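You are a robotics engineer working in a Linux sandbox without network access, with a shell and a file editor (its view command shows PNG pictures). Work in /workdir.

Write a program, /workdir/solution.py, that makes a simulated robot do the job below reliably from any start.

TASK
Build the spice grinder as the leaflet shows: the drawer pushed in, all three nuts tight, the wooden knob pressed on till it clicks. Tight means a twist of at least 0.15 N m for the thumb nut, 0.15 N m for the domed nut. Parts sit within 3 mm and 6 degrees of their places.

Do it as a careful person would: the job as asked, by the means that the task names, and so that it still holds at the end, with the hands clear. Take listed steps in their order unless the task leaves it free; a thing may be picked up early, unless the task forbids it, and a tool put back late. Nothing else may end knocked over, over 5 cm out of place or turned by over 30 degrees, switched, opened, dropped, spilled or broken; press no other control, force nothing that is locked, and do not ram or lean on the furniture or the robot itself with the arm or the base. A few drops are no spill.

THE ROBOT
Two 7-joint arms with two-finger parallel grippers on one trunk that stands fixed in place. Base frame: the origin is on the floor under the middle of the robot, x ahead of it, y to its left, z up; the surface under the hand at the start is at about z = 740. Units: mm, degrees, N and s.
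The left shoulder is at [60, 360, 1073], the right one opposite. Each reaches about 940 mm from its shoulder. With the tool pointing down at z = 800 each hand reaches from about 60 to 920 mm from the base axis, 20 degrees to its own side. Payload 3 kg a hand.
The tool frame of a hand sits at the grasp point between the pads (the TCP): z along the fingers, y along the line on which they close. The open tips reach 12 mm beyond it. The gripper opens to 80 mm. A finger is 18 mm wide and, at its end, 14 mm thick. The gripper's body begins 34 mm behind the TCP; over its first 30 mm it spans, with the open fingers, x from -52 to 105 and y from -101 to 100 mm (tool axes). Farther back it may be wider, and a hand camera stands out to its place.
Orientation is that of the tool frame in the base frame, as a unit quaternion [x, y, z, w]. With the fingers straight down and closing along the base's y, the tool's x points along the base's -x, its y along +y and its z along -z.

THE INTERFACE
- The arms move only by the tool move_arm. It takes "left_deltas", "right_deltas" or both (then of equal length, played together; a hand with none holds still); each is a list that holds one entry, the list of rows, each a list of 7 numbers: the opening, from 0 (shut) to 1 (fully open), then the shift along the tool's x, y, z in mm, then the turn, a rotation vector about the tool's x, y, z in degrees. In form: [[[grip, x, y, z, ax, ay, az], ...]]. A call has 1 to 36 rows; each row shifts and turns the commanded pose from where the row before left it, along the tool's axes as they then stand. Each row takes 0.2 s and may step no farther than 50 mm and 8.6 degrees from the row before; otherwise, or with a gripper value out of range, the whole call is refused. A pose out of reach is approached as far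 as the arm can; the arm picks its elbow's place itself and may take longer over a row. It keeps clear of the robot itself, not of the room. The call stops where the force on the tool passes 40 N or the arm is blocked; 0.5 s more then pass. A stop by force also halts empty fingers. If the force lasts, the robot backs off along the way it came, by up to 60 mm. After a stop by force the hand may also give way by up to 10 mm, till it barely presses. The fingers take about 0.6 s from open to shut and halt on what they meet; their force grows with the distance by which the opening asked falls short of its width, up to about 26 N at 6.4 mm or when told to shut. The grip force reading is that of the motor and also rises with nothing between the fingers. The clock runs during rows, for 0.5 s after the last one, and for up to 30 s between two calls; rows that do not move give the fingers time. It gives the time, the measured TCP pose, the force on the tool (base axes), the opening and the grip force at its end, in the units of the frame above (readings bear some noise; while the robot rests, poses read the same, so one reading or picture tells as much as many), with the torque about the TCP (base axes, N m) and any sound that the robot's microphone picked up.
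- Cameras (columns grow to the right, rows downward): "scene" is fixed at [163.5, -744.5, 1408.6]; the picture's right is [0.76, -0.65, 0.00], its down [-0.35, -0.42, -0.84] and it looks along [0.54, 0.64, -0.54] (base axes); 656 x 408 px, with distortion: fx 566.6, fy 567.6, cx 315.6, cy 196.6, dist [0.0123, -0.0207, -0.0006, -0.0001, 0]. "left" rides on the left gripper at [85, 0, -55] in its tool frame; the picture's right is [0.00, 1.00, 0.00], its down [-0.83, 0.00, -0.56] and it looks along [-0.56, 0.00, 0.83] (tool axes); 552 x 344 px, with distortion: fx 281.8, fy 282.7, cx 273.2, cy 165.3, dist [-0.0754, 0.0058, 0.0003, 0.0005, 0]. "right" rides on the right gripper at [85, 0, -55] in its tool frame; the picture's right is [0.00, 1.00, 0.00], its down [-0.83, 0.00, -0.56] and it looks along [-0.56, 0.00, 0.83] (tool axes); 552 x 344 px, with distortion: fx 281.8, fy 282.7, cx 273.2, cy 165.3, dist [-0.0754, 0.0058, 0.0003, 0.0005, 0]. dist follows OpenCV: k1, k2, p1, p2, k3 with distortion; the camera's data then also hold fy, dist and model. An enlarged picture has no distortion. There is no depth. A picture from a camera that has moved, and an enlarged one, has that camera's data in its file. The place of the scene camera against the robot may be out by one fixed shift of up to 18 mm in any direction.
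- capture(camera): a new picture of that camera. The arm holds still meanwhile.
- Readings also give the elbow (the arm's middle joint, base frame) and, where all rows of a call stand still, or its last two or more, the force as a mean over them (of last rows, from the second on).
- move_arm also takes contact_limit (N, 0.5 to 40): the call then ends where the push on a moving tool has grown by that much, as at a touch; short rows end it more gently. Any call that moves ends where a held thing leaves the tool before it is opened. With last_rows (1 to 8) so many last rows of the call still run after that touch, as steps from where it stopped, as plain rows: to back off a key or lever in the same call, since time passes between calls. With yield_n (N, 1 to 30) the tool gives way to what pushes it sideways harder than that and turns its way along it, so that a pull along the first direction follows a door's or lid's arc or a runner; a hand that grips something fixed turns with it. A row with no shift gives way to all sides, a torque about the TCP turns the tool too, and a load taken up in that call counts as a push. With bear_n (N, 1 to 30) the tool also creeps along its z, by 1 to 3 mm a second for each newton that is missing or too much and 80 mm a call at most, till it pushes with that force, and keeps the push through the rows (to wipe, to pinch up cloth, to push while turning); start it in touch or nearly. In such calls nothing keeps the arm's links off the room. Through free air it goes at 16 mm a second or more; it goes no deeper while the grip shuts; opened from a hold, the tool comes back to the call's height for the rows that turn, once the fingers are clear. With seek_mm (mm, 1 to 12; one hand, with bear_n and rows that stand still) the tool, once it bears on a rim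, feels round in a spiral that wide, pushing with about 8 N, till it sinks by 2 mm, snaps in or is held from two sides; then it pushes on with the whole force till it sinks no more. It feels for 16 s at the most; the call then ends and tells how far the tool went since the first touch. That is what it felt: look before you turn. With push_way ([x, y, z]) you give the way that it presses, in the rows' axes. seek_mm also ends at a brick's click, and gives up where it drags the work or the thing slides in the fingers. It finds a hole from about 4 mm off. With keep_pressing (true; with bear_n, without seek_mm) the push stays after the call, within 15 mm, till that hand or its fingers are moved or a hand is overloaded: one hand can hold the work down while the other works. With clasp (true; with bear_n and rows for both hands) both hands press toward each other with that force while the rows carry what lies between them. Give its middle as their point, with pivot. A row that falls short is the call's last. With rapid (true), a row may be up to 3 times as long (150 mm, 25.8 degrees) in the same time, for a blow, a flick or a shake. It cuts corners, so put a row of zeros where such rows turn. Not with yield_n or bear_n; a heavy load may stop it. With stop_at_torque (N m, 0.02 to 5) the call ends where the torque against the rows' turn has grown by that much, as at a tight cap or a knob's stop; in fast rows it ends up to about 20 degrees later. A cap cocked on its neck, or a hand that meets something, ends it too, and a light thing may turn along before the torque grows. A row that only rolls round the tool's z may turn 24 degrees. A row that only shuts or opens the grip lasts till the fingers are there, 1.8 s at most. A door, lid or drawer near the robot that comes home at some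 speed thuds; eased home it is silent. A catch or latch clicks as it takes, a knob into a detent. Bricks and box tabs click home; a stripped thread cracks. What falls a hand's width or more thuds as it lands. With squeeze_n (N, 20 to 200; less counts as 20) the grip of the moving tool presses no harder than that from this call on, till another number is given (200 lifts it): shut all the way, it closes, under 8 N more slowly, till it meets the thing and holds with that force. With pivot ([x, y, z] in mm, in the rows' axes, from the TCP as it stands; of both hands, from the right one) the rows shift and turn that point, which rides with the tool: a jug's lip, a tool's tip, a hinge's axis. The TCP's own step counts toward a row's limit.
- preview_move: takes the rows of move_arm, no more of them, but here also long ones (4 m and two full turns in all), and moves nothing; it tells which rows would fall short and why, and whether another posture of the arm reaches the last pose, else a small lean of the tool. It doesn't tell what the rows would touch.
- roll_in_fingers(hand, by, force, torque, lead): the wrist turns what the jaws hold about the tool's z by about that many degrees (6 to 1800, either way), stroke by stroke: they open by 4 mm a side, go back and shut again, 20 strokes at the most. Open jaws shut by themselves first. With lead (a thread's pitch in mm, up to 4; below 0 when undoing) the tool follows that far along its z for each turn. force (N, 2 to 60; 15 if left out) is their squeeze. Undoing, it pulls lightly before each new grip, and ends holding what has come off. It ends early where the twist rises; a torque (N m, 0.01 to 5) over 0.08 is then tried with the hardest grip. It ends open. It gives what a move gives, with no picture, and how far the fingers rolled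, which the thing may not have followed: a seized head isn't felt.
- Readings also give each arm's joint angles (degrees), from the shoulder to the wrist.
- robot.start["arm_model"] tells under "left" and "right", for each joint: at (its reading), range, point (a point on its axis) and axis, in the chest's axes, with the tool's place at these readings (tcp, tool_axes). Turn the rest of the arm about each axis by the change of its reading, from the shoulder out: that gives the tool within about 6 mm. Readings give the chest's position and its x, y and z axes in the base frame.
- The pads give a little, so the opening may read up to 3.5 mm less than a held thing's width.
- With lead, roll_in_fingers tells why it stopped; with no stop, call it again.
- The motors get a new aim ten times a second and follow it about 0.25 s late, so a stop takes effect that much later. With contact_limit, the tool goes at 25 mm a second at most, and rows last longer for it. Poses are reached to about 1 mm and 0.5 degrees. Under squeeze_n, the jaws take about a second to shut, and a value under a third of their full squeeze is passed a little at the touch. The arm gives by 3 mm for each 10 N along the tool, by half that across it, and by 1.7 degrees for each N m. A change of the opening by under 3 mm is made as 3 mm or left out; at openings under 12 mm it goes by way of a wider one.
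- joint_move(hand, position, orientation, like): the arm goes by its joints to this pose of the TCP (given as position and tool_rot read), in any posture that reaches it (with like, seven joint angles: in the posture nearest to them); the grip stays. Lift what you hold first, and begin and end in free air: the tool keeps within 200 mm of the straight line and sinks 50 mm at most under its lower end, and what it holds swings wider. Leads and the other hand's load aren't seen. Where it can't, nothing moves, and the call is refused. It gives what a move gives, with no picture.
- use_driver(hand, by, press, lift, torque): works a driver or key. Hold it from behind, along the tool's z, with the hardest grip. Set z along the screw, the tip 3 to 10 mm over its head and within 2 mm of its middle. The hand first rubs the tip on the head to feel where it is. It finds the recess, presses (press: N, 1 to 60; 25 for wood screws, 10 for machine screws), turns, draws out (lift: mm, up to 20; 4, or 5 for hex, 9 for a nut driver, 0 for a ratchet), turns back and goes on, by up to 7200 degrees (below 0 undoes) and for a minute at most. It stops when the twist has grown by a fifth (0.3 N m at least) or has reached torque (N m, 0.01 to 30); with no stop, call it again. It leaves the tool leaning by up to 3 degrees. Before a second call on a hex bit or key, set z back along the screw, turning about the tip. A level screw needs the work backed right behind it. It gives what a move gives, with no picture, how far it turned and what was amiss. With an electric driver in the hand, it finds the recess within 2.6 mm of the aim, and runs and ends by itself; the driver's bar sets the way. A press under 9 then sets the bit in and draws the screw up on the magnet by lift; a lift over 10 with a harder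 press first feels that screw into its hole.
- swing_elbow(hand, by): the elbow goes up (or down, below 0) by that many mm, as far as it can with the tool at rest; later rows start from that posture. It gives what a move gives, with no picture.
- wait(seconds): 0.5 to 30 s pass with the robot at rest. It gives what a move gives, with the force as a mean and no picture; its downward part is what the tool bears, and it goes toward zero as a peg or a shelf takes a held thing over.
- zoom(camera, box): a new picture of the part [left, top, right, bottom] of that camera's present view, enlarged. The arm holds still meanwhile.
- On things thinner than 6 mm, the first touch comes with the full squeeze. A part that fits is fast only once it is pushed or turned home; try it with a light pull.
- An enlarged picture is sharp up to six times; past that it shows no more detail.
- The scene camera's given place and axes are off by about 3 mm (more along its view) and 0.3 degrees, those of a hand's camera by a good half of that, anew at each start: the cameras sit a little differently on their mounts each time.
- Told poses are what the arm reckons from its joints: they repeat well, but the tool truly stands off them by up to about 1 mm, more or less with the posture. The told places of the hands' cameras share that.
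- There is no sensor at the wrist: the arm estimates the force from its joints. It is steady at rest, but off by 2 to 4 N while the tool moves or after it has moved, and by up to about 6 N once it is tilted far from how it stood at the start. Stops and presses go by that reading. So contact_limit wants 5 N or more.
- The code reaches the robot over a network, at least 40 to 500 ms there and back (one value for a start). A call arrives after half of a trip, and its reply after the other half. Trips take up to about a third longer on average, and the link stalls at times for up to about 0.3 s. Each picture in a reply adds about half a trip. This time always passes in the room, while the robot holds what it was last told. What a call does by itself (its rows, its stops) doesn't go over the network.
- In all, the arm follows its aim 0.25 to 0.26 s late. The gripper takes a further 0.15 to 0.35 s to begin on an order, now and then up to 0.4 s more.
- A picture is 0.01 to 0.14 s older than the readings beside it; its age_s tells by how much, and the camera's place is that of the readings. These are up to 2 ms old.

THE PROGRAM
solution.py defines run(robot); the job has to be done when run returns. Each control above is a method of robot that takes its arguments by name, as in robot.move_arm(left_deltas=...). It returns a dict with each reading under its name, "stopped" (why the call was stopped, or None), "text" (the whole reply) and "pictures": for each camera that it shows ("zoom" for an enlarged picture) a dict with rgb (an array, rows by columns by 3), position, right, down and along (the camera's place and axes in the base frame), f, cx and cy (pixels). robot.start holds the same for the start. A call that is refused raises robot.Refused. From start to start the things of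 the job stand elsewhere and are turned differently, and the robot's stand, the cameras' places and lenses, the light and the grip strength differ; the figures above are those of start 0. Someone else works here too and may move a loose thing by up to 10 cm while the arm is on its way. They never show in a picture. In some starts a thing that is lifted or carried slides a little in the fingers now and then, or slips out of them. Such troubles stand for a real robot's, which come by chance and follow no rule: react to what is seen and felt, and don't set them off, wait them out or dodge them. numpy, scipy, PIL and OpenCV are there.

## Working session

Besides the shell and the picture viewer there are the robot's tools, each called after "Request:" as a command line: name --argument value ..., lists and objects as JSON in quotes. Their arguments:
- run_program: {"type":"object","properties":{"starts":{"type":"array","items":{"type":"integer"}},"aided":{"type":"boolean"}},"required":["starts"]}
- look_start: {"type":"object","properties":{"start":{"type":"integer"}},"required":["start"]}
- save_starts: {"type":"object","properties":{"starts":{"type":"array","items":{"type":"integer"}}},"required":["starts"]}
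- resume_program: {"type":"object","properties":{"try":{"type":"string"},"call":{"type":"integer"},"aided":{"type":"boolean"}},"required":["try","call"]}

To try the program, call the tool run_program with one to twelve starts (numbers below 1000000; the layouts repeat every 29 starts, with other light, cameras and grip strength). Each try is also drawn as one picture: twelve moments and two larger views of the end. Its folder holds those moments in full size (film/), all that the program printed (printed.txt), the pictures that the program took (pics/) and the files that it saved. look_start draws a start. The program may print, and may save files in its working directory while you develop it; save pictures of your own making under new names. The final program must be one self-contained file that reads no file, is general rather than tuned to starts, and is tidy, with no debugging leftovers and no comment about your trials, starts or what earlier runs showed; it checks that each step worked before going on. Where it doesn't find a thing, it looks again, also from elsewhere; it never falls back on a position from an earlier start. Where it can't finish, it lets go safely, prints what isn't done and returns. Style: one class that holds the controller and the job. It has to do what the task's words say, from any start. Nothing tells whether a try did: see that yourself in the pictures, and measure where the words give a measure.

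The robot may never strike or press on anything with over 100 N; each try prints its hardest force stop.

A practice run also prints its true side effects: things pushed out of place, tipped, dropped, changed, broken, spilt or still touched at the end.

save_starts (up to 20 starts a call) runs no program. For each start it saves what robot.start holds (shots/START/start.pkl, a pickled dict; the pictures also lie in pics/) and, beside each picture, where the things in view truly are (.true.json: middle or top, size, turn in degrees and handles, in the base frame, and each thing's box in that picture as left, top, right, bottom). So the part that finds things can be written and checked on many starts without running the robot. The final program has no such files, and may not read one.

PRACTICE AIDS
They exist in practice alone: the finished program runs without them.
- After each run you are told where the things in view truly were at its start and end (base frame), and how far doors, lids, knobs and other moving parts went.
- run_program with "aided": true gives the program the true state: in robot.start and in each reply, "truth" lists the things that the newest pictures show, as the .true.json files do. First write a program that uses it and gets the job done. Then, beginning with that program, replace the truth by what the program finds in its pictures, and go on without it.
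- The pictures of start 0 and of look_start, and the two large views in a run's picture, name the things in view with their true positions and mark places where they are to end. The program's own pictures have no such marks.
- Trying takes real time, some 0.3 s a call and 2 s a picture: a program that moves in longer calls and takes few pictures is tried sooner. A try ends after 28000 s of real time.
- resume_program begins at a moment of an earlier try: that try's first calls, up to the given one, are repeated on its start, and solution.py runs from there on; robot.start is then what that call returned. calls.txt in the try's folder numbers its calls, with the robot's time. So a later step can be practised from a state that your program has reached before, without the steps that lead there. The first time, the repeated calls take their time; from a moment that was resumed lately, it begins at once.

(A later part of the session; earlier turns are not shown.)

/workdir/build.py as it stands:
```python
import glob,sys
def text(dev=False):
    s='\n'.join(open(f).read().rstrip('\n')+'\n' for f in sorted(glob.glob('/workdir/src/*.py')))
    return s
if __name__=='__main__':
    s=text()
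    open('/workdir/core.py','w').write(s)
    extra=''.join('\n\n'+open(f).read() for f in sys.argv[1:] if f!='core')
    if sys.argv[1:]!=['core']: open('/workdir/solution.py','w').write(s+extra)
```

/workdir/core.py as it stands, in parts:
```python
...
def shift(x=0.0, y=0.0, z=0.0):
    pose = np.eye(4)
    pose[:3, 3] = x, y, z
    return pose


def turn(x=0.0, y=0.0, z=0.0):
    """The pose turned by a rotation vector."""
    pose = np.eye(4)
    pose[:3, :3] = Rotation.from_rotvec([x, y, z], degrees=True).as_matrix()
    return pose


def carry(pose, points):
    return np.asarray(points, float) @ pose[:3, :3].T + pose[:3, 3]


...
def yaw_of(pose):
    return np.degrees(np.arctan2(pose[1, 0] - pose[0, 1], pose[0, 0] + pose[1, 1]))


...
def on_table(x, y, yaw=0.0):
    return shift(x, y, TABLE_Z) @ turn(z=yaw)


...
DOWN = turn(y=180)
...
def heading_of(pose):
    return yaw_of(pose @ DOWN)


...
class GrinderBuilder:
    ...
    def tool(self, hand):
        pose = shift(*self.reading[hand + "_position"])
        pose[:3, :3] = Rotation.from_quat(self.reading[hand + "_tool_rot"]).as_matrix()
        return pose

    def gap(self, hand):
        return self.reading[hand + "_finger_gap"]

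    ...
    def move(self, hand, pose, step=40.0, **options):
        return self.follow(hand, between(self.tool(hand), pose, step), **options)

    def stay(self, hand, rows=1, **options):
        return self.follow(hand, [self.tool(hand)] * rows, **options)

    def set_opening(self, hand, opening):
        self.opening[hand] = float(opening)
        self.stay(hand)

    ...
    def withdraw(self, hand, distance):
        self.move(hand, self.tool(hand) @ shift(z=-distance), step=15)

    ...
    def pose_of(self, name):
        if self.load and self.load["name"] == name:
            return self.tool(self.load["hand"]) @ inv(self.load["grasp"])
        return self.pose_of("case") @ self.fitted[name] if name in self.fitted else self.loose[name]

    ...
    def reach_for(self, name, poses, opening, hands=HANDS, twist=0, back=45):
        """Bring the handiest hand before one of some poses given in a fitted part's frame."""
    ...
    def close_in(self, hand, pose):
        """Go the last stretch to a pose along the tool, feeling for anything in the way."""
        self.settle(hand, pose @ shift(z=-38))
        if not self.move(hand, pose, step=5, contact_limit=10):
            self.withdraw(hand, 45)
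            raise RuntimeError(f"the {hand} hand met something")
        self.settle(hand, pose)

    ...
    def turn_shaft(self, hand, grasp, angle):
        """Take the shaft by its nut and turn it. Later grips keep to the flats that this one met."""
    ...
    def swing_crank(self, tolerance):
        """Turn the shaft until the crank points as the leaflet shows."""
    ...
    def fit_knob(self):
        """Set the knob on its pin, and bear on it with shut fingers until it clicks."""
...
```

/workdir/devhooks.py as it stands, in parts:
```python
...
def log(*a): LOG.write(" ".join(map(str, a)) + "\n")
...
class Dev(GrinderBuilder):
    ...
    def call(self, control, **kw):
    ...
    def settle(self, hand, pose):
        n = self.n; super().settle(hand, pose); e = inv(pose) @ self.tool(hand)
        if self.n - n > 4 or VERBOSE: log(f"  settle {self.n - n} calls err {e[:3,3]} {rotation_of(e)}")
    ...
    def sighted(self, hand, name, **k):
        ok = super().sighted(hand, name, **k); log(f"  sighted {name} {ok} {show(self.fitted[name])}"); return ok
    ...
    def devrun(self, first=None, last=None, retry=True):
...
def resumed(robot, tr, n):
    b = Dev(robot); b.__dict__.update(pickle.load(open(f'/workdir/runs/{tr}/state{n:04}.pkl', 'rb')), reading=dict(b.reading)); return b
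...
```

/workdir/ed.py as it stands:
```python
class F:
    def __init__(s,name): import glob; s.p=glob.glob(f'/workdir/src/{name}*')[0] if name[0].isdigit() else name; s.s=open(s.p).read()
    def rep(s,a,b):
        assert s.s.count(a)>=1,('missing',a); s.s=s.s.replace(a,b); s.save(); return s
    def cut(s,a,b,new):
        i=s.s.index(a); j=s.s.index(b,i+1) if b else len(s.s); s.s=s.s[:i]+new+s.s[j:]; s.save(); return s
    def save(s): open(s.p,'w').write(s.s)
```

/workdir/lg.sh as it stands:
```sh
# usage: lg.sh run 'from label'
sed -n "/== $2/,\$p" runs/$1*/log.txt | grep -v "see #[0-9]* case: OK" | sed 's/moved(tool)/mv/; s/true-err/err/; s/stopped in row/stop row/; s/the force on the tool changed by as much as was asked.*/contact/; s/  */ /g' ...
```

```bash
cd /workdir && sh lg.sh 055_start60 "right shaft" 420; cat src/10_geometry.py
```

```text
== right shaft (call 589, 1605 s, real 2)
 see #592 crank: OK q0.66 c0.73 [667.87 44.48 890.7 ] y-88.20 t3.08 mv [-0.55 0.12 -0.32] [-0.23 0.01 0.16] err [-0.74 -0.11 -0.19] yaw -88.0 tilt 3
 sighted crank True [ 2.51 -0.39 152.16] y0.38 t3.10
 #597 1620s l {'contact_limit': 10} p[668.1, 51.5, 915.0] F[-0.5, -2.6, 2.1] gap 45.8 
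 see #603 crank: OK q0.63 c0.75 [667.92 44.7 891.19] y-87.54 t3.23 mv [ 0.45 0.21 -0.06] [-0.13 0.24 -0.71] err [-1.18 -0.89 -0.81] yaw -88.0 tilt 2
 sighted crank True [ 2.01 -0.44 152.18] y1.08 t3.36
== swing back (call 603, 1627 s, real 16)
 see #606 crank: OK q0.63 c0.75 [667.86 44.39 891.14] y-87.68 t2.99 mv [-0.03 -0.12 -0.05] [ 0.24 -0.29 0.22] err [-1.34 -1.16 -0.67] yaw -88.0 tilt 2
 sighted crank True [ 2.1 -0.52 152.23] y0.86 t2.99
== end (call 607, 1638 s, real 20)
AUDIT drawe [-0.8, 0.3, -1.0] t0 y0; ring [-1.0, -1.0, -0.5] t0; shaft [1.0, -1.0, 0.5] t2; hoppe [-0.0, -1.0, 0.0] t0; bridg [0.0, 0.0, 0.0] t0; colla [2.0, -0.1, -0.5] t0; crank [1.0, 0.4, -0.5] t2 y0; thumb [-0.0, 0.1, 0.0] t0; thumb [0.0, -0.1, 0.0] t0; domed [3.0, -0.1, -0.5] t2; knob [2.1, 0.8, -1.5] t2
"""Build the spice grinder of the leaflet with two arms and their hand cameras.

Every part is a few blocks and turned shapes. The same models serve to find a
part by its colours, to measure its pose by its edges, and to keep the hands
clear of it. Poses are 4 x 4 matrices; lengths are in mm, angles in degrees.
"""

import contextlib
import functools
import itertools
import re

import cv2
import numpy as np
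from numpy.linalg import inv, norm
from scipy import ndimage
from scipy.spatial import cKDTree
from scipy.spatial.transform import Rotation

TABLE_Z = 740.0
UP = np.array([0.0, 0.0, 1.0])
HANDS = ("left", "right")
ROUNDING = 0.28  # how far inside its corner a box's rounded edge shows


# ---------------------------------------------------------------- poses

def shift(x=0.0, y=0.0, z=0.0):
    pose = np.eye(4)
    pose[:3, 3] = x, y, z
    return pose


def turn(x=0.0, y=0.0, z=0.0):
    """The pose turned by a rotation vector."""
    pose = np.eye(4)
    pose[:3, :3] = Rotation.from_rotvec([x, y, z], degrees=True).as_matrix()
    return pose


def carry(pose, points):
    return np.asarray(points, float) @ pose[:3, :3].T + pose[:3, 3]


def rotation_of(pose):
    return Rotation.from_matrix(pose[:3, :3]).as_rotvec(degrees=True)


def yaw_of(pose):
    return np.degrees(np.arctan2(pose[1, 0] - pose[0, 1], pose[0, 0] + pose[1, 1]))


def tilt_of(pose):
    return np.degrees(np.arccos(np.clip(pose[2, 2], -1, 1)))


def wrap(angle):
    return (angle + 180.0) % 360.0 - 180.0


def on_table(x, y, yaw=0.0):
    return shift(x, y, TABLE_Z) @ turn(z=yaw)


def levelled(pose):
    return shift(*pose[:3, 3]) @ turn(z=yaw_of(pose))


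def raised(pose, height):
    return shift(z=height) @ pose


DOWN = turn(y=180)


# ---------------------------------------------------------------- solids

def block(colour, x, y, z, holes=(), frame=np.eye(4)):
    """A box; each extent is a (low, high) pair or a half width."""
    low, high = np.array([(-e, e) if np.isscalar(e) else e for e in (x, y, z)], float).T
    if colour:
        low, high = low + (ROUNDING, ROUNDING, 0), high - ROUNDING
    return dict(colour=colour, frame=frame, low=low, high=high, profile=None, holes=holes)


def turned(colour, profile, holes=(), frame=np.eye(4)):
    """A body of revolution about z, from (radius, height) pairs."""
    profile = np.array(profile, float)
    radius = profile[:, 0].max()
    solid = block(None, radius, radius, (profile[0, 1], profile[-1, 1]), holes, frame)
    return dict(solid, colour=colour, profile=profile)


def wire(lines):
    """Straight edges with no body between them."""
    lines = np.array(lines, float)
    return dict(block(None, 0, 0, 0), lines=lines)


def bore(radius, low, high, x=0.0):
    return turned(None, [(radius, low), (radius, high)], frame=shift(x))


def inside(solid, points, depth):
    """Which points, given in the solid's own frame, lie deeper than depth in it."""
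    within = np.all((points > solid["low"] + depth) & (points < solid["high"] - depth), axis=-1)
    if solid["profile"] is not None:
        radius, height = solid["profile"].T
        limit = np.interp(points[..., 2], height, radius) - depth
        within &= np.hypot(points[..., 0], points[..., 1]) < limit
    for hole in solid["holes"]:
        within &= ~inside(hole, carry(inv(hole["frame"]), points), -depth)
    return within


def placed(solids, pose):
    return [dict(solid, frame=pose @ solid["frame"]) for solid in solids]


def hidden(points, eye, solids):
    """Which points cannot be seen from the eye."""
    blocked = np.zeros(len(points), bool)
    for solid in solids:
        back = inv(solid["frame"])
        start = carry(back, points)
        ray = carry(back, eye) - start + 1e-9
        first, second = (solid["low"] - start) / ray, (solid["high"] - start) / ray
        enter = np.maximum(np.minimum(first, second).max(axis=1), 0)
        leave = np.minimum(np.maximum(first, second).min(axis=1), 1)
        hit = np.flatnonzero((leave > enter) & ~blocked)
        along = enter[hit, None] + (leave - enter)[hit, None] * np.linspace(0.01, 0.99, 36)
        samples = start[hit, None] + along[..., None] * ray[hit, None]
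        blocked[hit] = inside(solid, samples, 0.15).any(axis=1)
    return blocked


def line_points(start, end, spacing):
    count = max(1, round(norm(end - start) / spacing))
    points = start + np.outer((np.arange(count) + 0.5) / count, end - start)
    return points, np.tile((end - start) / norm(end - start), (count, 1))


def circle_points(radius, height, spacing):
    angle = np.linspace(0, 2 * np.pi, max(8, round(2 * np.pi * radius / spacing)), endpoint=False)
    cos, sin = np.cos(angle), np.sin(angle)
    return np.c_[radius * cos, radius * sin, height + 0 * cos], np.c_[-sin, cos, 0 * cos]


def solid_edges(solid, eye, spacing):
    """Lines that may show from the eye, as (points, tangents, is a sharp corner)."""
    lines = []
    if "lines" in solid:
        lines = [(*line_points(a, b, spacing), True) for a, b in solid["lines"]]
    elif solid["profile"] is None:
        corners = np.array(list(itertools.product(*zip(solid["low"], solid["high"]))))
        for a, b in itertools.combinations(corners, 2):
            if np.count_nonzero(a != b) == 1:
                lines.append((*line_points(a, b, spacing), True))
    else:
        profile = solid["profile"]
        steps = np.diff(profile, axis=0)
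        slopes = np.degrees(np.r_[0, np.arctan2(steps[:, 1], steps[:, 0]), np.pi])
        for (radius, height), bend in zip(profile, np.abs(np.diff(slopes))):
            lines.append((*circle_points(radius, height, spacing), bend > 40))
        ex, ey, ez = carry(inv(solid["frame"]), eye)
        for (r, z), (dr, dz) in zip(profile, steps):
            cosine = (r + dr / dz * (ez - z)) / np.hypot(ex, ey) if dz else 2.0
            for side in (-1, 1) if abs(cosine) < 1 else ():
                angle = np.arctan2(ey, ex) + side * np.arccos(cosine)
                out = np.array([np.cos(angle), np.sin(angle), 0.0])
                ends = r * out + z * UP, (r + dr) * out + (z + dz) * UP
                lines.append((*line_points(*ends, spacing), True))
    frame = solid["frame"]
    lines = [(carry(frame, p), t @ frame[:3, :3].T, sharp) for p, t, sharp in lines]
    for hole in placed(solid["holes"], frame):
        lines += solid_edges(hole, eye, spacing)
    return lines


def surface_points(solid, spacing):
    """Points all over a solid, in the frame that it is placed in."""
    if solid["profile"] is None:
        axes = [np.linspace(a, b, int((b - a) / spacing) + 2)
                for a, b in zip(solid["low"], solid["high"])]
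        points = np.stack(np.meshgrid(*axes), axis=-1).reshape(-1, 3)
        points = points[np.any((points == solid["low"]) | (points == solid["high"]), axis=1)]
    else:
        outline = np.vstack([[0, solid["low"][2]], solid["profile"], [0, solid["high"][2]]])
        rings = [np.linspace(a, b, int(norm(b - a) / spacing) + 1, endpoint=False)
                 for a, b in zip(outline, outline[1:])]
        points = np.vstack([circle_points(r, z, spacing)[0] for r, z in np.vstack(rings)])
    points = np.vstack([points] + [surface_points(hole, spacing) for hole in solid["holes"]])
    nudges = np.array(list(itertools.product((-0.4, 0.4), repeat=3)))
    return carry(solid["frame"], points[inside(solid, points + nudges[:, None], 0.0).any(axis=0)])


def distance_to(solid, points):
    """Distance of points, in the solid's own frame, to the box or cylinder round it."""
    x, y, z = np.maximum(solid["low"] - points, points - solid["high"]).T
    if solid["profile"] is not None:
        x, y = np.hypot(*points.T[:2]) - solid["high"][0], z
        z = np.full_like(y, -np.inf)
    outside = np.sqrt(sum(np.maximum(gap, 0) ** 2 for gap in (x, y, z)))
    return outside + np.minimum(np.maximum(x, np.maximum(y, z)), 0)


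def corners_of(solids):
    return np.vstack([carry(s["frame"], list(itertools.product(*zip(s["low"], s["high"]))))
                      for s in solids])
```

```bash
cd /workdir && cat > e1.py <<'E'
def tell(b,tag):
    T=b.call('capture',camera=b.h)['truth']
    log(tag,'; '.join(f"{t['name'][-4:]} {t['centre']} t{t['tilt']}" for t in T if t['name'] in ('grinding ring','cone shaft','red crank','domed nut','wooden knob','spice grinder case')))
def run(robot):
    b=resumed(robot,'050_start60',589)
    a0=(b.flats+15)%30-15
    poses=[shift(z=26)@turn(z=a0+a)@DOWN for a in (90,270)]
    hand,g0=b.reach_for('crank',poses,46); b.h=hand
    case=on_table(668.8,45.9,-88.1)
    def lever(d,x,z,rows,tag):
        grasp=g0.copy(); grasp[:3,3]=carry(case,(x,0,z)); piv=shift(*grasp[:3,3])@turn(z=-88.1)
        grasp=piv@turn(y=d)@inv(piv)@grasp
        b.settle(hand,grasp@shift(z=-20)); b.move(hand,grasp,step=5); b.settle(hand,grasp); b.set_opening(hand,0); b.stay(hand,rows)
        if tag: log('F',b.reading[hand+'_wrist_force'],b.reading[hand+'_wrist_torque'],b.tool(hand)[:3,3],b.gap(hand)); tell(b,f'held {d,x,z,rows}')
        b.set_opening(hand,46); b.withdraw(hand,20); tell(b,f'after {d,x}')
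    for k,(d,x,z,rows) in enumerate(((-4.5,-5.5,176,1),(-4.5,-4.2,176,1),(-4.5,-4.2,176,15),(-7,-4.2,176,1),(-7,-3,176,1),(-7,-5.5,176,1),(-7,-4.2,177.5,1),(0,-5.5,176,1))):
        lever(d,x,z,rows,True)
        lever(8,5,176,3,False)
E
python build.py devhooks.py e1.py
```

```text
(no output)
```

Request:
resume_program --try "050_start60" --call 589 --aided true

```text
start 60: the program ran to its end; ended at 1827 s after 155 calls; force stops 0; side effects: none; picture: runs/056_start60/film.png
truly, at the start (base frame, mm): spice grinder case middle [669.0, 47.0, 813.0], turned -88.0 degrees; grinder drawer middle [835.0, 28.0, 762.0], turned -154.0 degrees; grinding ring middle [683.0, 218.0, 751.0], turned 140.0 degrees; cone shaft middle [776.0, 317.0, 791.0], turned -78.0 degrees; copper hopper middle [643.0, 406.0, 761.0], turned -63.0 degrees; iron bridge middle [758.0, -156.0, 754.0], turned -98.0 degrees; white bushing middle [442.0, 148.0, 747.0], turned -54.0 degrees; notched collar middle [514.0, -270.0, 744.0], turned -155.0 degrees; red crank middle [407.0, -100.0, 752.0], turned 118.0 degrees; thumb nut middle [486.0, 8.0, 747.0], turned 109.0 degrees; thumb nut middle [490.0, 91.0, 747.0], turned 153.0 degrees; domed nut middle [542.0, -12.0, 749.0], turned 172.0 degrees; wooden knob middle [599.0, -81.0, 754.0], turned -130.0 degrees; grinder parts rest middle [730.0, -152.0, 745.0], turned -98.0 degrees
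truly, at the end (base frame, mm): spice grinder case middle [669.0, 46.0, 813.0], turned -88.0 degrees; grinder drawer middle [647.0, 45.0, 776.0], turned -88.0 degrees; grinding ring middle [669.0, 45.0, 821.0], turned 169.0 degrees; cone shaft middle [669.0, 44.0, 861.0], turned 84.0 degrees; copper hopper middle [668.0, 46.0, 843.0], turned -92.0 degrees; iron bridge middle [669.0, 45.0, 868.0], turned -88.0 degrees; notched collar middle [669.0, 44.0, 885.0], turned -134.0 degrees; red crank middle [671.0, 1.0, 902.0], turned -87.0 degrees; thumb nut middle [667.0, 106.0, 879.0], turned 93.0 degrees; thumb nut middle [671.0, -14.0, 879.0], turned 111.0 degrees; domed nut middle [669.0, 43.0, 909.0], turned -43.0 degrees; wooden knob middle [673.0, -45.0, 917.0], turned -138.0 degrees; grinder parts rest middle [731.0, -152.0, 745.0], turned -99.0 degrees; leaflet middle [949.0, -279.0, 873.0], turned -90.0 degrees
```

```bash
cd /workdir && grep -E "^F|held|after|sighted" runs/056_start60/log.txt | sed 's/\.0\([],]\)/\1/g' | cut -c1-230
```

```text
  sighted crank True [  2.17  -0.53 151.66] y0.29 t2.96
F [0.8, -5.3, 1.7] [0.16, 0.15, 0.1] [668.   49.3 917.1] 25.5
held (-4.5, -5.5, 176, 1) case [669, 46, 813] t0; ring [669, 45, 821] t0; haft [669, 47, 862] t3; rank [670, 6, 906] t3;  nut [668, 49, 909] t3; knob [671, -38, 923] t3
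after (-4.5, -5.5) case [669, 46, 813] t0; ring [669, 45, 821] t0; haft [669, 45, 862] t1; rank [671, 1, 902] t1;  nut [669, 44, 909] t1; knob [673, -44, 916] t1
after (8, 5) case [669, 46, 813] t0; ring [669, 46, 821] t0; haft [669, 45, 862] t2; rank [671, 1, 902] t2;  nut [669, 43, 909] t2; knob [673, -45, 915] t2
F [-0.8, -4, 2.5] [0.29, 0.08, -0.05] [667.8  49.3 916.5] 25.5
held (-4.5, -4.2, 176, 1) case [669, 46, 813] t0; ring [669, 46, 821] t0; haft [669, 47, 862] t2; rank [670, 6, 905] t2;  nut [669, 49, 909] t2; knob [672, -39, 922] t2
after (-4.5, -4.2) case [669, 46, 813] t0; ring [669, 45, 821] t0; haft [669, 45, 861] t1; rank [670, 1, 903] t1;  nut [669, 44, 909] t1; knob [672, -44, 917] t1
after (8, 5) case [669, 46, 813] t0; ring [669, 46, 821] t0; haft [669, 45, 862] t2; rank [670, 1, 902] t2;  nut [669, 43, 909] t2; knob [672, -45, 915] t2
F [0, -5, 0.7] [0.1, 0.12, 0.05] [668.5  48.8 916.2] 25.5
held (-4.5, -4.2, 176, 15) case [669, 46, 813] t0; ring [669, 46, 821] t0; haft [669, 47, 862] t2; rank [671, 6, 905] t2;  nut [668, 49, 909] t2; knob [673, -39, 922] t2
after (-4.5, -4.2) case [669, 46, 813] t0; ring [669, 45, 821] t0; haft [669, 44, 861] t1; rank [671, 1, 903] t1;  nut [669, 44, 909] t1; knob [674, -44, 917] t1
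after (8, 5) case [669, 46, 813] t0; ring [669, 46, 821] t0; haft [669, 45, 862] t2; rank [671, 0, 902] t2;  nut [669, 43, 909] t2; knob [674, -45, 915] t2
F [0.1, -4.4, 1.3] [0.13, 0.08, -0.03] [668.9  49.4 916.6] 25.6
held (-7, -4.2, 176, 1) case [669, 46, 813] t0; ring [669, 45, 821] t0; haft [669, 47, 862] t2; rank [671, 6, 905] t2;  nut [669, 49, 909] t2; knob [673, -39, 922] t2
after (-7, -4.2) case [669, 46, 813] t0; ring [669, 45, 821] t0; haft [669, 44, 861] t1; rank [671, 1, 903] t1;  nut [669, 44, 909] t1; knob [673, -44, 917] t1
after (8, 5) case [669, 46, 813] t0; ring [669, 45, 821] t0; haft [669, 45, 862] t1; rank [671, 1, 902] t1;  nut [669, 44, 909] t1; knob [672, -45, 916] t1
F [0.8, -3.1, 2.3] [-0.01, 0.23, 0.14] [669.1  48.6 916.5] 25.6
held (-7, -3, 176, 1) case [669, 46, 813] t0; ring [669, 45, 821] t0; haft [669, 47, 862] t2; rank [670, 5, 905] t2;  nut [669, 48, 909] t2; knob [672, -39, 921] t2
after (-7, -3) case [669, 46, 813] t0; ring [669, 45, 821] t0; haft [669, 45, 862] t1; rank [670, 1, 902] t1;  nut [669, 43, 909] t1; knob [672, -45, 916] t1
after (8, 5) case [669, 46, 813] t0; ring [669, 46, 821] t0; haft [669, 45, 862] t2; rank [671, 0, 902] t2;  nut [669, 43, 909] t2; knob [673, -45, 915] t2
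F [0.3, -4.5, 2.1] [0.01, 0.21, 0.05] [668.5  49.2 916.7] 25.6
held (-7, -5.5, 176, 1) case [669, 46, 813] t0; ring [669, 45, 821] t0; haft [669, 47, 862] t3; rank [670, 5, 905] t3;  nut [668, 49, 909] t3; knob [672, -39, 922] t3
after (-7, -5.5) case [669, 46, 813] t0; ring [669, 45, 821] t0; haft [669, 44, 861] t1; rank [671, 1, 903] t1;  nut [669, 44, 909] t1; knob [673, -44, 917] t1
after (8, 5) case [669, 46, 813] t0; ring [669, 46, 821] t0; haft [669, 45, 862] t2; rank [671, 0, 902] t2;  nut [669, 43, 909] t2; knob [673, -45, 915] t2
F [-1.6, -2.9, 3.3] [0.06, -0.04, 0.01] [668.9  49.1 918.2] 25.5
held (-7, -4.2, 177.5, 1) case [669, 46, 813] t0; ring [669, 46, 821] t0; haft [669, 47, 862] t2; rank [671, 5, 905] t2;  nut [669, 48, 909] t2; knob [673, -39, 922] t2
after (-7, -4.2) case [669, 46, 813] t0; ring [669, 47, 821] t0; haft [669, 45, 862] t3; rank [672, 0, 901] t3;  nut [669, 43, 909] t3; knob [674, -46, 914] t3
after (8, 5) case [669, 46, 813] t0; ring [669, 47, 821] t0; haft [669, 45, 862] t3; rank [672, 0, 901] t3;  nut [669, 43, 909] t3; knob [674, -46, 914] t3
F [-0.8, -4, 0.9] [0.07, -0.01, 0.02] [668.4  49.  917.2] 25.6
held (0, -5.5, 176, 1) case [669, 46, 813] t0; ring [669, 45, 821] t0; haft [669, 47, 862] t3; rank [671, 6, 906] t3;  nut [668, 49, 909] t3; knob [673, -38, 923] t3
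after (0, -5.5) case [669, 46, 813] t0; ring [669, 45, 821] t0; haft [669, 44, 861] t0; rank [671, 1, 903] t0;  nut [669, 44, 909] t0; knob [673, -44, 918] t0
after (8, 5) case [669, 46, 813] t0; ring [669, 45, 821] t0; haft [669, 44, 861] t1; rank [671, 1, 902] t1;  nut [669, 43, 909] t1; knob [673, -45, 917] t1
```

```bash
cd /workdir && cat > e1.py <<'E'
def tell(b,tag):
    T=b.call('capture',camera=b.h)['truth']
    log(tag,'; '.join(f"{t['name'][-4:]} {t['centre']} t{t['tilt']}" for t in T if t['name'] in ('grinding ring','cone shaft','red crank','domed nut','wooden knob','spice grinder case')))
def run(robot):
    b=resumed(robot,'050_start60',589)
    a0=(b.flats+15)%30-15
    poses=[shift(z=26)@turn(z=a0+a)@DOWN for a in (90,270)]
    hand,g0=b.reach_for('crank',poses,37); b.h=hand
    case=on_table(668.8,45.9,-88.1)
    def at(x):
        g=g0.copy(); g[:3,3]=carry(case,(x,0,176)); return g
    def lever(x0,x1,x2,tag):
        b.settle(hand,at(x0)@shift(z=-20)); b.move(hand,at(x0),step=5); b.settle(hand,at(x0)); b.set_opening(hand,0)
        b.move(hand,at(x1),step=1.5)
        if tag: log('F',b.reading[hand+'_wrist_force'],b.tool(hand)[:3,3]); tell(b,f'held {x1}')
        b.move(hand,at(x2),step=1.5)
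        if tag: log('F',b.reading[hand+'_wrist_force'],b.tool(hand)[:3,3]); tell(b,f'held {x2}')
        b.set_opening(hand,37); b.withdraw(hand,20); tell(b,f'after {x0,x1,x2}')
    for x0,x1,x2 in ((2,-6,0.5),(3,-5,1.5),(1,-7,-0.5),(2,-6,-1.5),(2,-6,2.5)):
        lever(x0,x1,x2,True)
        lever(2,7,3,False)
E
python build.py devhooks.py e1.py
```

```text
(no output)
```

Request:
resume_program --try "050_start60" --call 589 --aided true

```text
start 60: the program ran to its end; ended at 1759 s after 108 calls; force stops 0; side effects: none; picture: runs/057_start60/film.png
truly, at the start (base frame, mm): spice grinder case middle [669.0, 47.0, 813.0], turned -88.0 degrees; grinder drawer middle [835.0, 28.0, 762.0], turned -154.0 degrees; grinding ring middle [683.0, 218.0, 751.0], turned 140.0 degrees; cone shaft middle [776.0, 317.0, 791.0], turned -78.0 degrees; copper hopper middle [643.0, 406.0, 761.0], turned -63.0 degrees; iron bridge middle [758.0, -156.0, 754.0], turned -98.0 degrees; white bushing middle [442.0, 148.0, 747.0], turned -54.0 degrees; notched collar middle [514.0, -270.0, 744.0], turned -155.0 degrees; red crank middle [407.0, -100.0, 752.0], turned 118.0 degrees; thumb nut middle [486.0, 8.0, 747.0], turned 109.0 degrees; thumb nut middle [490.0, 91.0, 747.0], turned 153.0 degrees; domed nut middle [542.0, -12.0, 749.0], turned 172.0 degrees; wooden knob middle [599.0, -81.0, 754.0], turned -130.0 degrees; grinder parts rest middle [730.0, -152.0, 745.0], turned -98.0 degrees
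truly, at the end (base frame, mm): spice grinder case middle [669.0, 46.0, 813.0], turned -88.0 degrees; grinder drawer middle [647.0, 46.0, 776.0], turned -88.0 degrees; grinding ring middle [669.0, 46.0, 821.0], turned 161.0 degrees; cone shaft middle [669.0, 45.0, 862.0], turned 81.0 degrees; copper hopper middle [668.0, 46.0, 843.0], turned -92.0 degrees; iron bridge middle [669.0, 46.0, 868.0], turned -88.0 degrees; notched collar middle [669.0, 45.0, 885.0], turned -140.0 degrees; red crank middle [669.0, 1.0, 902.0], turned -90.0 degrees; thumb nut middle [667.0, 106.0, 879.0], turned 93.0 degrees; thumb nut middle [671.0, -14.0, 879.0], turned 111.0 degrees; domed nut middle [669.0, 44.0, 909.0], turned -45.0 degrees; wooden knob middle [670.0, -45.0, 916.0], turned -140.0 degrees; grinder parts rest middle [731.0, -152.0, 745.0], turned -99.0 degrees; leaflet middle [949.0, -279.0, 873.0], turned -90.0 degrees
```

```bash
cd /workdir && grep -E "^F|held|after|sighted" runs/057_start60/log.txt | sed 's/\.0\([],]\)/\1/g' | cut -c1-230
```

```text
  sighted crank True [  2.17  -0.15 151.25] y0.40 t3.20
F [0.8, -8.5, 0.8] [668.2  48.  916.8]
held -6 case [669, 46, 813] t0; ring [669, 47, 821] t0; haft [669, 47, 862] t1; rank [670, 5, 904] t1;  nut [669, 48, 909] t1; knob [672, -39, 920] t1
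F [-1, -4.9, 2.1] [668.7  47.5 916.7]
held 0.5 case [669, 46, 813] t0; ring [669, 47, 821] t0; haft [669, 47, 861] t1; rank [671, 5, 904] t1;  nut [669, 48, 909] t1; knob [673, -40, 920] t1
after (2, -6, 0.5) case [669, 46, 813] t0; ring [669, 47, 821] t0; haft [669, 45, 862] t2; rank [671, 1, 902] t2;  nut [669, 44, 909] t2; knob [672, -45, 916] t2
after (2, 7, 3) case [669, 46, 813] t0; ring [669, 46, 821] t0; haft [669, 45, 862] t2; rank [671, 1, 902] t2;  nut [669, 44, 909] t2; knob [673, -45, 916] t2
F [1.2, -11.6, 2.5] [668.7  48.  917. ]
held -5 case [669, 46, 813] t0; ring [669, 47, 821] t0; haft [669, 47, 861] t1; rank [670, 5, 904] t1;  nut [669, 48, 909] t1; knob [672, -39, 920] t1
F [-1.3, -6.1, 5.4] [668.8  47.  916.8]
held 1.5 case [669, 46, 813] t0; ring [669, 47, 821] t0; haft [669, 47, 861] t1; rank [671, 5, 903] t1;  nut [669, 48, 909] t1; knob [673, -40, 919] t1
after (3, -5, 1.5) case [669, 46, 813] t0; ring [669, 47, 821] t0; haft [669, 45, 862] t2; rank [671, 1, 902] t2;  nut [669, 43, 909] t2; knob [672, -45, 915] t2
after (2, 7, 3) case [669, 46, 813] t0; ring [669, 47, 821] t0; haft [669, 45, 862] t2; rank [670, 1, 902] t2;  nut [669, 43, 909] t2; knob [672, -45, 915] t2
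F [0.9, -11.3, 1.1] [668.2  48.6 916.5]
held -7 case [669, 46, 813] t0; ring [669, 47, 821] t0; haft [669, 47, 862] t2; rank [669, 6, 905] t2;  nut [668, 49, 909] t2; knob [670, -39, 921] t2
F [0.4, -7.9, 1.8] [668.5  48.3 916.5]
held -0.5 case [669, 46, 813] t0; ring [669, 47, 821] t0; haft [669, 47, 862] t1; rank [670, 5, 904] t1;  nut [669, 48, 909] t1; knob [671, -39, 921] t1
after (1, -7, -0.5) case [669, 46, 813] t0; ring [669, 46, 821] t0; haft [669, 45, 862] t1; rank [671, 1, 902] t1;  nut [669, 44, 909] t1; knob [672, -44, 916] t1
after (2, 7, 3) case [669, 46, 813] t0; ring [669, 46, 821] t0; haft [669, 45, 862] t2; rank [671, 1, 902] t2;  nut [669, 44, 909] t2; knob [673, -44, 916] t2
F [1.3, -11.6, -0.3] [668.2  48.  916.9]
held -6 case [669, 46, 813] t0; ring [669, 47, 821] t0; haft [669, 47, 862] t1; rank [670, 5, 904] t1;  nut [668, 48, 909] t1; knob [671, -39, 920] t1
F [0.1, -8.8, 2.2] [668.4  48.1 917. ]
held -1.5 case [669, 46, 813] t0; ring [669, 47, 821] t0; haft [669, 47, 862] t1; rank [670, 5, 904] t1;  nut [668, 48, 909] t1; knob [671, -39, 920] t1
after (2, -6, -1.5) case [669, 46, 813] t0; ring [669, 47, 821] t0; haft [669, 45, 862] t1; rank [670, 1, 902] t1;  nut [669, 44, 909] t1; knob [672, -44, 916] t1
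after (2, 7, 3) case [669, 46, 813] t0; ring [669, 46, 821] t0; haft [669, 45, 862] t2; rank [670, 1, 902] t2;  nut [669, 44, 909] t2; knob [671, -45, 916] t2
F [0.1, -11.5, 1.4] [668.   48.5 916.7]
held -6 case [669, 46, 813] t0; ring [669, 47, 821] t0; haft [669, 47, 862] t2; rank [669, 6, 904] t2;  nut [668, 49, 909] t2; knob [669, -39, 921] t2
F [-2.1, -2.6, 6.1] [669.6  46.8 916.3]
held 2.5 case [669, 46, 813] t0; ring [669, 47, 821] t0; haft [669, 47, 861] t1; rank [670, 4, 904] t1;  nut [670, 47, 909] t1; knob [670, -41, 919] t1
after (2, -6, 2.5) case [669, 46, 813] t0; ring [669, 47, 821] t0; haft [669, 45, 862] t2; rank [669, 1, 902] t2;  nut [669, 44, 909] t2; knob [669, -44, 916] t2
after (2, 7, 3) case [669, 46, 813] t0; ring [669, 46, 821] t0; haft [669, 45, 862] t2; rank [669, 1, 902] t2;  nut [669, 44, 909] t2; knob [670, -45, 916] t2
```

```bash
cd /workdir && cat > e1.py <<'E'
def tell(b,tag):
    T=b.call('capture',camera=b.h)['truth']
    log(tag,'; '.join(f"{t['name'][-4:]} {t['centre']} t{t['tilt']}" for t in T if t['name'] in ('grinding ring','cone shaft','red crank','domed nut','wooden knob','spice grinder case')))
def run(robot):
    b=resumed(robot,'050_start60',589)
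    a0=(b.flats+15)%30-15
    poses=[shift(z=26)@turn(z=a0+a)@DOWN for a in (90,270)]
    hand,g0=b.reach_for('crank',poses,37); b.h=hand
    case=on_table(668.8,45.9,-88.1)
    def at(x):
        g=g0.copy(); g[:3,3]=carry(case,(x,0,176)); return g
    b.close_in(hand,at(2))
    for x1 in (-10,-11.5,-13,-16):
        ok=b.move(hand,at(x1),step=2,contact_limit=6)
        log('F',ok,b.reading[hand+'_wrist_force'],b.tool(hand)[:3,3]); tell(b,f'held {x1}')
        b.move(hand,at(2),step=1); tell(b,f'after {x1}')
        b.move(hand,at(14),step=2,contact_limit=6); b.move(hand,at(2),step=2); tell(b,f'after reset')
E
python build.py devhooks.py e1.py
```

```text
(no output)
```

Request:
resume_program --try "050_start60" --call 589 --aided true

```text
start 60: the program ran to its end; ended at 1673 s after 37 calls; force stops 0; side effects: none; picture: runs/058_start60/film.png
truly, at the start (base frame, mm): spice grinder case middle [669.0, 47.0, 813.0], turned -88.0 degrees; grinder drawer middle [835.0, 28.0, 762.0], turned -154.0 degrees; grinding ring middle [683.0, 218.0, 751.0], turned 140.0 degrees; cone shaft middle [776.0, 317.0, 791.0], turned -78.0 degrees; copper hopper middle [643.0, 406.0, 761.0], turned -63.0 degrees; iron bridge middle [758.0, -156.0, 754.0], turned -98.0 degrees; white bushing middle [442.0, 148.0, 747.0], turned -54.0 degrees; notched collar middle [514.0, -270.0, 744.0], turned -155.0 degrees; red crank middle [407.0, -100.0, 752.0], turned 118.0 degrees; thumb nut middle [486.0, 8.0, 747.0], turned 109.0 degrees; thumb nut middle [490.0, 91.0, 747.0], turned 153.0 degrees; domed nut middle [542.0, -12.0, 749.0], turned 172.0 degrees; wooden knob middle [599.0, -81.0, 754.0], turned -130.0 degrees; grinder parts rest middle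 [730.0, -152.0, 745.0], turned -98.0 degrees
truly, at the end (base frame, mm): spice grinder case middle [669.0, 46.0, 813.0], turned -88.0 degrees; grinder drawer middle [647.0, 46.0, 776.0], turned -88.0 degrees; grinding ring middle [669.0, 47.0, 821.0], turned 160.0 degrees; cone shaft middle [669.0, 45.0, 862.0], turned 64.0 degrees; copper hopper middle [668.0, 46.0, 843.0], turned -92.0 degrees; iron bridge middle [669.0, 46.0, 868.0], turned -88.0 degrees; notched collar middle [669.0, 45.0, 886.0], turned -141.0 degrees; red crank middle [656.0, 2.0, 901.0], turned -107.0 degrees; thumb nut middle [667.0, 106.0, 879.0], turned 93.0 degrees; thumb nut middle [671.0, -14.0, 879.0], turned 111.0 degrees; domed nut middle [668.0, 43.0, 909.0], turned -63.0 degrees; wooden knob middle [642.0, -41.0, 914.0], turned -157.0 degrees; grinder parts rest middle [731.0, -152.0, 745.0], turned -99.0 degrees; leaflet middle [949.0, -279.0, 873.0], turned -90.0 degrees
```

```bash
cd /workdir && grep -E "^F|held|after|sighted" runs/058_start60/log.txt | sed 's/\.0\([],]\)/\1/g' | cut -c1-230
```

```text
  sighted crank True [  2.18  -0.15 151.21] y0.38 t3.18
F True [0.1, -7.4, 2.5] [668.3  54.2 916.7]
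held -10 case [669, 46, 813] t0; ring [669, 47, 821] t0; haft [668, 47, 862] t2; rank [668, 5, 905] t2;  nut [668, 49, 909] t2; knob [668, -39, 921] t2
after -10 case [669, 46, 813] t0; ring [669, 46, 821] t0; haft [669, 46, 861] t0; rank [668, 3, 903] t0;  nut [669, 46, 909] t0; knob [668, -42, 918] t0
after reset case [669, 46, 813] t0; ring [669, 47, 821] t0; haft [669, 45, 862] t3; rank [668, 0, 901] t3;  nut [669, 42, 909] t3; knob [668, -46, 914] t3
F False [-1.1, -6.1, 0.6] [667.3  54.4 916.9]
held -11.5 case [669, 46, 813] t0; ring [669, 45, 821] t0; haft [669, 47, 862] t3; rank [665, 6, 905] t3;  nut [669, 49, 909] t3; knob [662, -38, 923] t3
after -11.5 case [669, 46, 813] t0; ring [669, 45, 821] t0; haft [669, 45, 861] t0; rank [666, 2, 903] t0;  nut [669, 45, 909] t0; knob [662, -43, 918] t0
after reset case [669, 46, 813] t0; ring [669, 47, 821] t0; haft [669, 45, 862] t3; rank [662, 1, 901] t3;  nut [668, 43, 909] t3; knob [655, -45, 914] t3
F False [0, -4.7, -0.6] [666.8  54.8 916.3]
held -13 case [669, 46, 813] t0; ring [669, 45, 821] t0; haft [669, 47, 862] t3; rank [659, 7, 905] t3;  nut [669, 49, 909] t3; knob [649, -36, 922] t3
after -13 case [669, 46, 813] t0; ring [669, 45, 821] t0; haft [669, 45, 861] t0; rank [659, 3, 903] t0;  nut [669, 45, 909] t0; knob [649, -41, 918] t0
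after reset case [669, 46, 813] t0; ring [669, 46, 821] t0; haft [669, 45, 862] t2; rank [658, 2, 902] t2;  nut [669, 43, 909] t2; knob [648, -42, 915] t2
F False [0.2, -4.1, 0.6] [667.5  55.1 916.3]
held -16 case [669, 46, 813] t0; ring [669, 45, 821] t0; haft [669, 47, 862] t3; rank [655, 8, 905] t3;  nut [668, 49, 909] t3; knob [642, -34, 922] t3
after -16 case [669, 46, 813] t0; ring [669, 45, 821] t0; haft [669, 45, 861] t0; rank [656, 4, 903] t0;  nut [669, 45, 909] t0; knob [643, -39, 918] t0
after reset case [669, 46, 813] t0; ring [669, 47, 821] t0; haft [669, 45, 862] t3; rank [656, 2, 901] t3;  nut [668, 43, 909] t3; knob [642, -41, 914] t3
```

```bash
cd /workdir && python - <<'E'
from ed import F
F('70').cut('    def turn_shaft(self, hand, grasp, angle):','    def fit_knob(self):','''    def swing_crank(self, tolerance):
        """By its nut, turn the shaft until the crank points as the leaflet shows.

        The jaws line the nut up with its flats, so later grips keep to those of the first.
        """
        for _ in range(7):
            poses = [shift(z=26) @ turn(z=self.flats + a) @ DOWN for a in range(0, 360, 30)]
            twist = min(70, abs(yaw_of(self.fitted["crank"])))
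            hand, grasp = self.reach_for("crank", poses, 37, twist=twist)
            angle = np.clip(-yaw_of(self.fitted["crank"]), -70, 70)
            if abs(angle) < tolerance:
                return
            self.close_in(hand, grasp)
            self.set_opening(hand, 0)
            self.move(hand, self.tool(hand) @ turn(z=-angle))
            self.set_opening(hand, 37)
            self.withdraw(hand, 45)
            self.fitted["crank"] = turn(z=angle) @ self.fitted["crank"]
            if not self.sighted(hand, "crank"):
                raise RuntimeError("the crank is not seen")
            self.flats = heading_of(inv(self.pose_of("crank")) @ self.tool(hand))
        if abs(yaw_of(self.fitted["crank"])) > tolerance + 1:
            raise RuntimeError("the crank does not point the right way")

    def right_shaft(self):
        """Pressing the knob tips the shaft. Nudge it over by its nut, and ease it back upright."""
        poses = [shift(z=26) @ turn(z=a) @ DOWN for a in (90, 270)]
        hand, around = self.reach_for("crank", poses, 37)
        self.close_in(hand, around)
        self.move(hand, shift(*-15 * self.pose_of("crank")[:3, 0]) @ around, step=2, contact_limit=6)
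        self.move(hand, around, step=1)
        self.withdraw(hand, 45)
        if not self.sighted(hand, "crank"):
            raise RuntimeError("the crank is not seen")

''').rep('shift(*-15 * self.pose_of("crank")[:3, 0]) @ around','shift(*-15 * self.loose["case"][:2, 0]) @ around')
E
cat > e1.py <<'E'
def run(robot):
    b=resumed(robot,'050_start60',589); b.devrun('right shaft')
E
python build.py devhooks.py e1.py
```

```text
(no output)
```

Request:
resume_program --try "050_start60" --call 589 --aided true

```text
start 60: the program ran to its end; ended at 1668 s after 36 calls; force stops 0; side effects: none; picture: runs/059_start60/film.png
truly, at the start (base frame, mm): spice grinder case middle [669.0, 47.0, 813.0], turned -88.0 degrees; grinder drawer middle [835.0, 28.0, 762.0], turned -154.0 degrees; grinding ring middle [683.0, 218.0, 751.0], turned 140.0 degrees; cone shaft middle [776.0, 317.0, 791.0], turned -78.0 degrees; copper hopper middle [643.0, 406.0, 761.0], turned -63.0 degrees; iron bridge middle [758.0, -156.0, 754.0], turned -98.0 degrees; white bushing middle [442.0, 148.0, 747.0], turned -54.0 degrees; notched collar middle [514.0, -270.0, 744.0], turned -155.0 degrees; red crank middle [407.0, -100.0, 752.0], turned 118.0 degrees; thumb nut middle [486.0, 8.0, 747.0], turned 109.0 degrees; thumb nut middle [490.0, 91.0, 747.0], turned 153.0 degrees; domed nut middle [542.0, -12.0, 749.0], turned 172.0 degrees; wooden knob middle [599.0, -81.0, 754.0], turned -130.0 degrees; grinder parts rest middle [730.0, -152.0, 745.0], turned -98.0 degrees
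truly, at the end (base frame, mm): spice grinder case middle [669.0, 46.0, 813.0], turned -88.0 degrees; grinder drawer middle [647.0, 46.0, 776.0], turned -88.0 degrees; grinding ring middle [669.0, 45.0, 821.0], turned 161.0 degrees; cone shaft middle [669.0, 45.0, 861.0], turned 83.0 degrees; copper hopper middle [668.0, 46.0, 843.0], turned -92.0 degrees; iron bridge middle [669.0, 46.0, 868.0], turned -88.0 degrees; notched collar middle [669.0, 45.0, 885.0], turned -141.0 degrees; red crank middle [670.0, 2.0, 903.0], turned -88.0 degrees; thumb nut middle [667.0, 106.0, 879.0], turned 93.0 degrees; thumb nut middle [671.0, -14.0, 879.0], turned 111.0 degrees; domed nut middle [669.0, 44.0, 909.0], turned -44.0 degrees; wooden knob middle [671.0, -43.0, 918.0], turned -139.0 degrees
```

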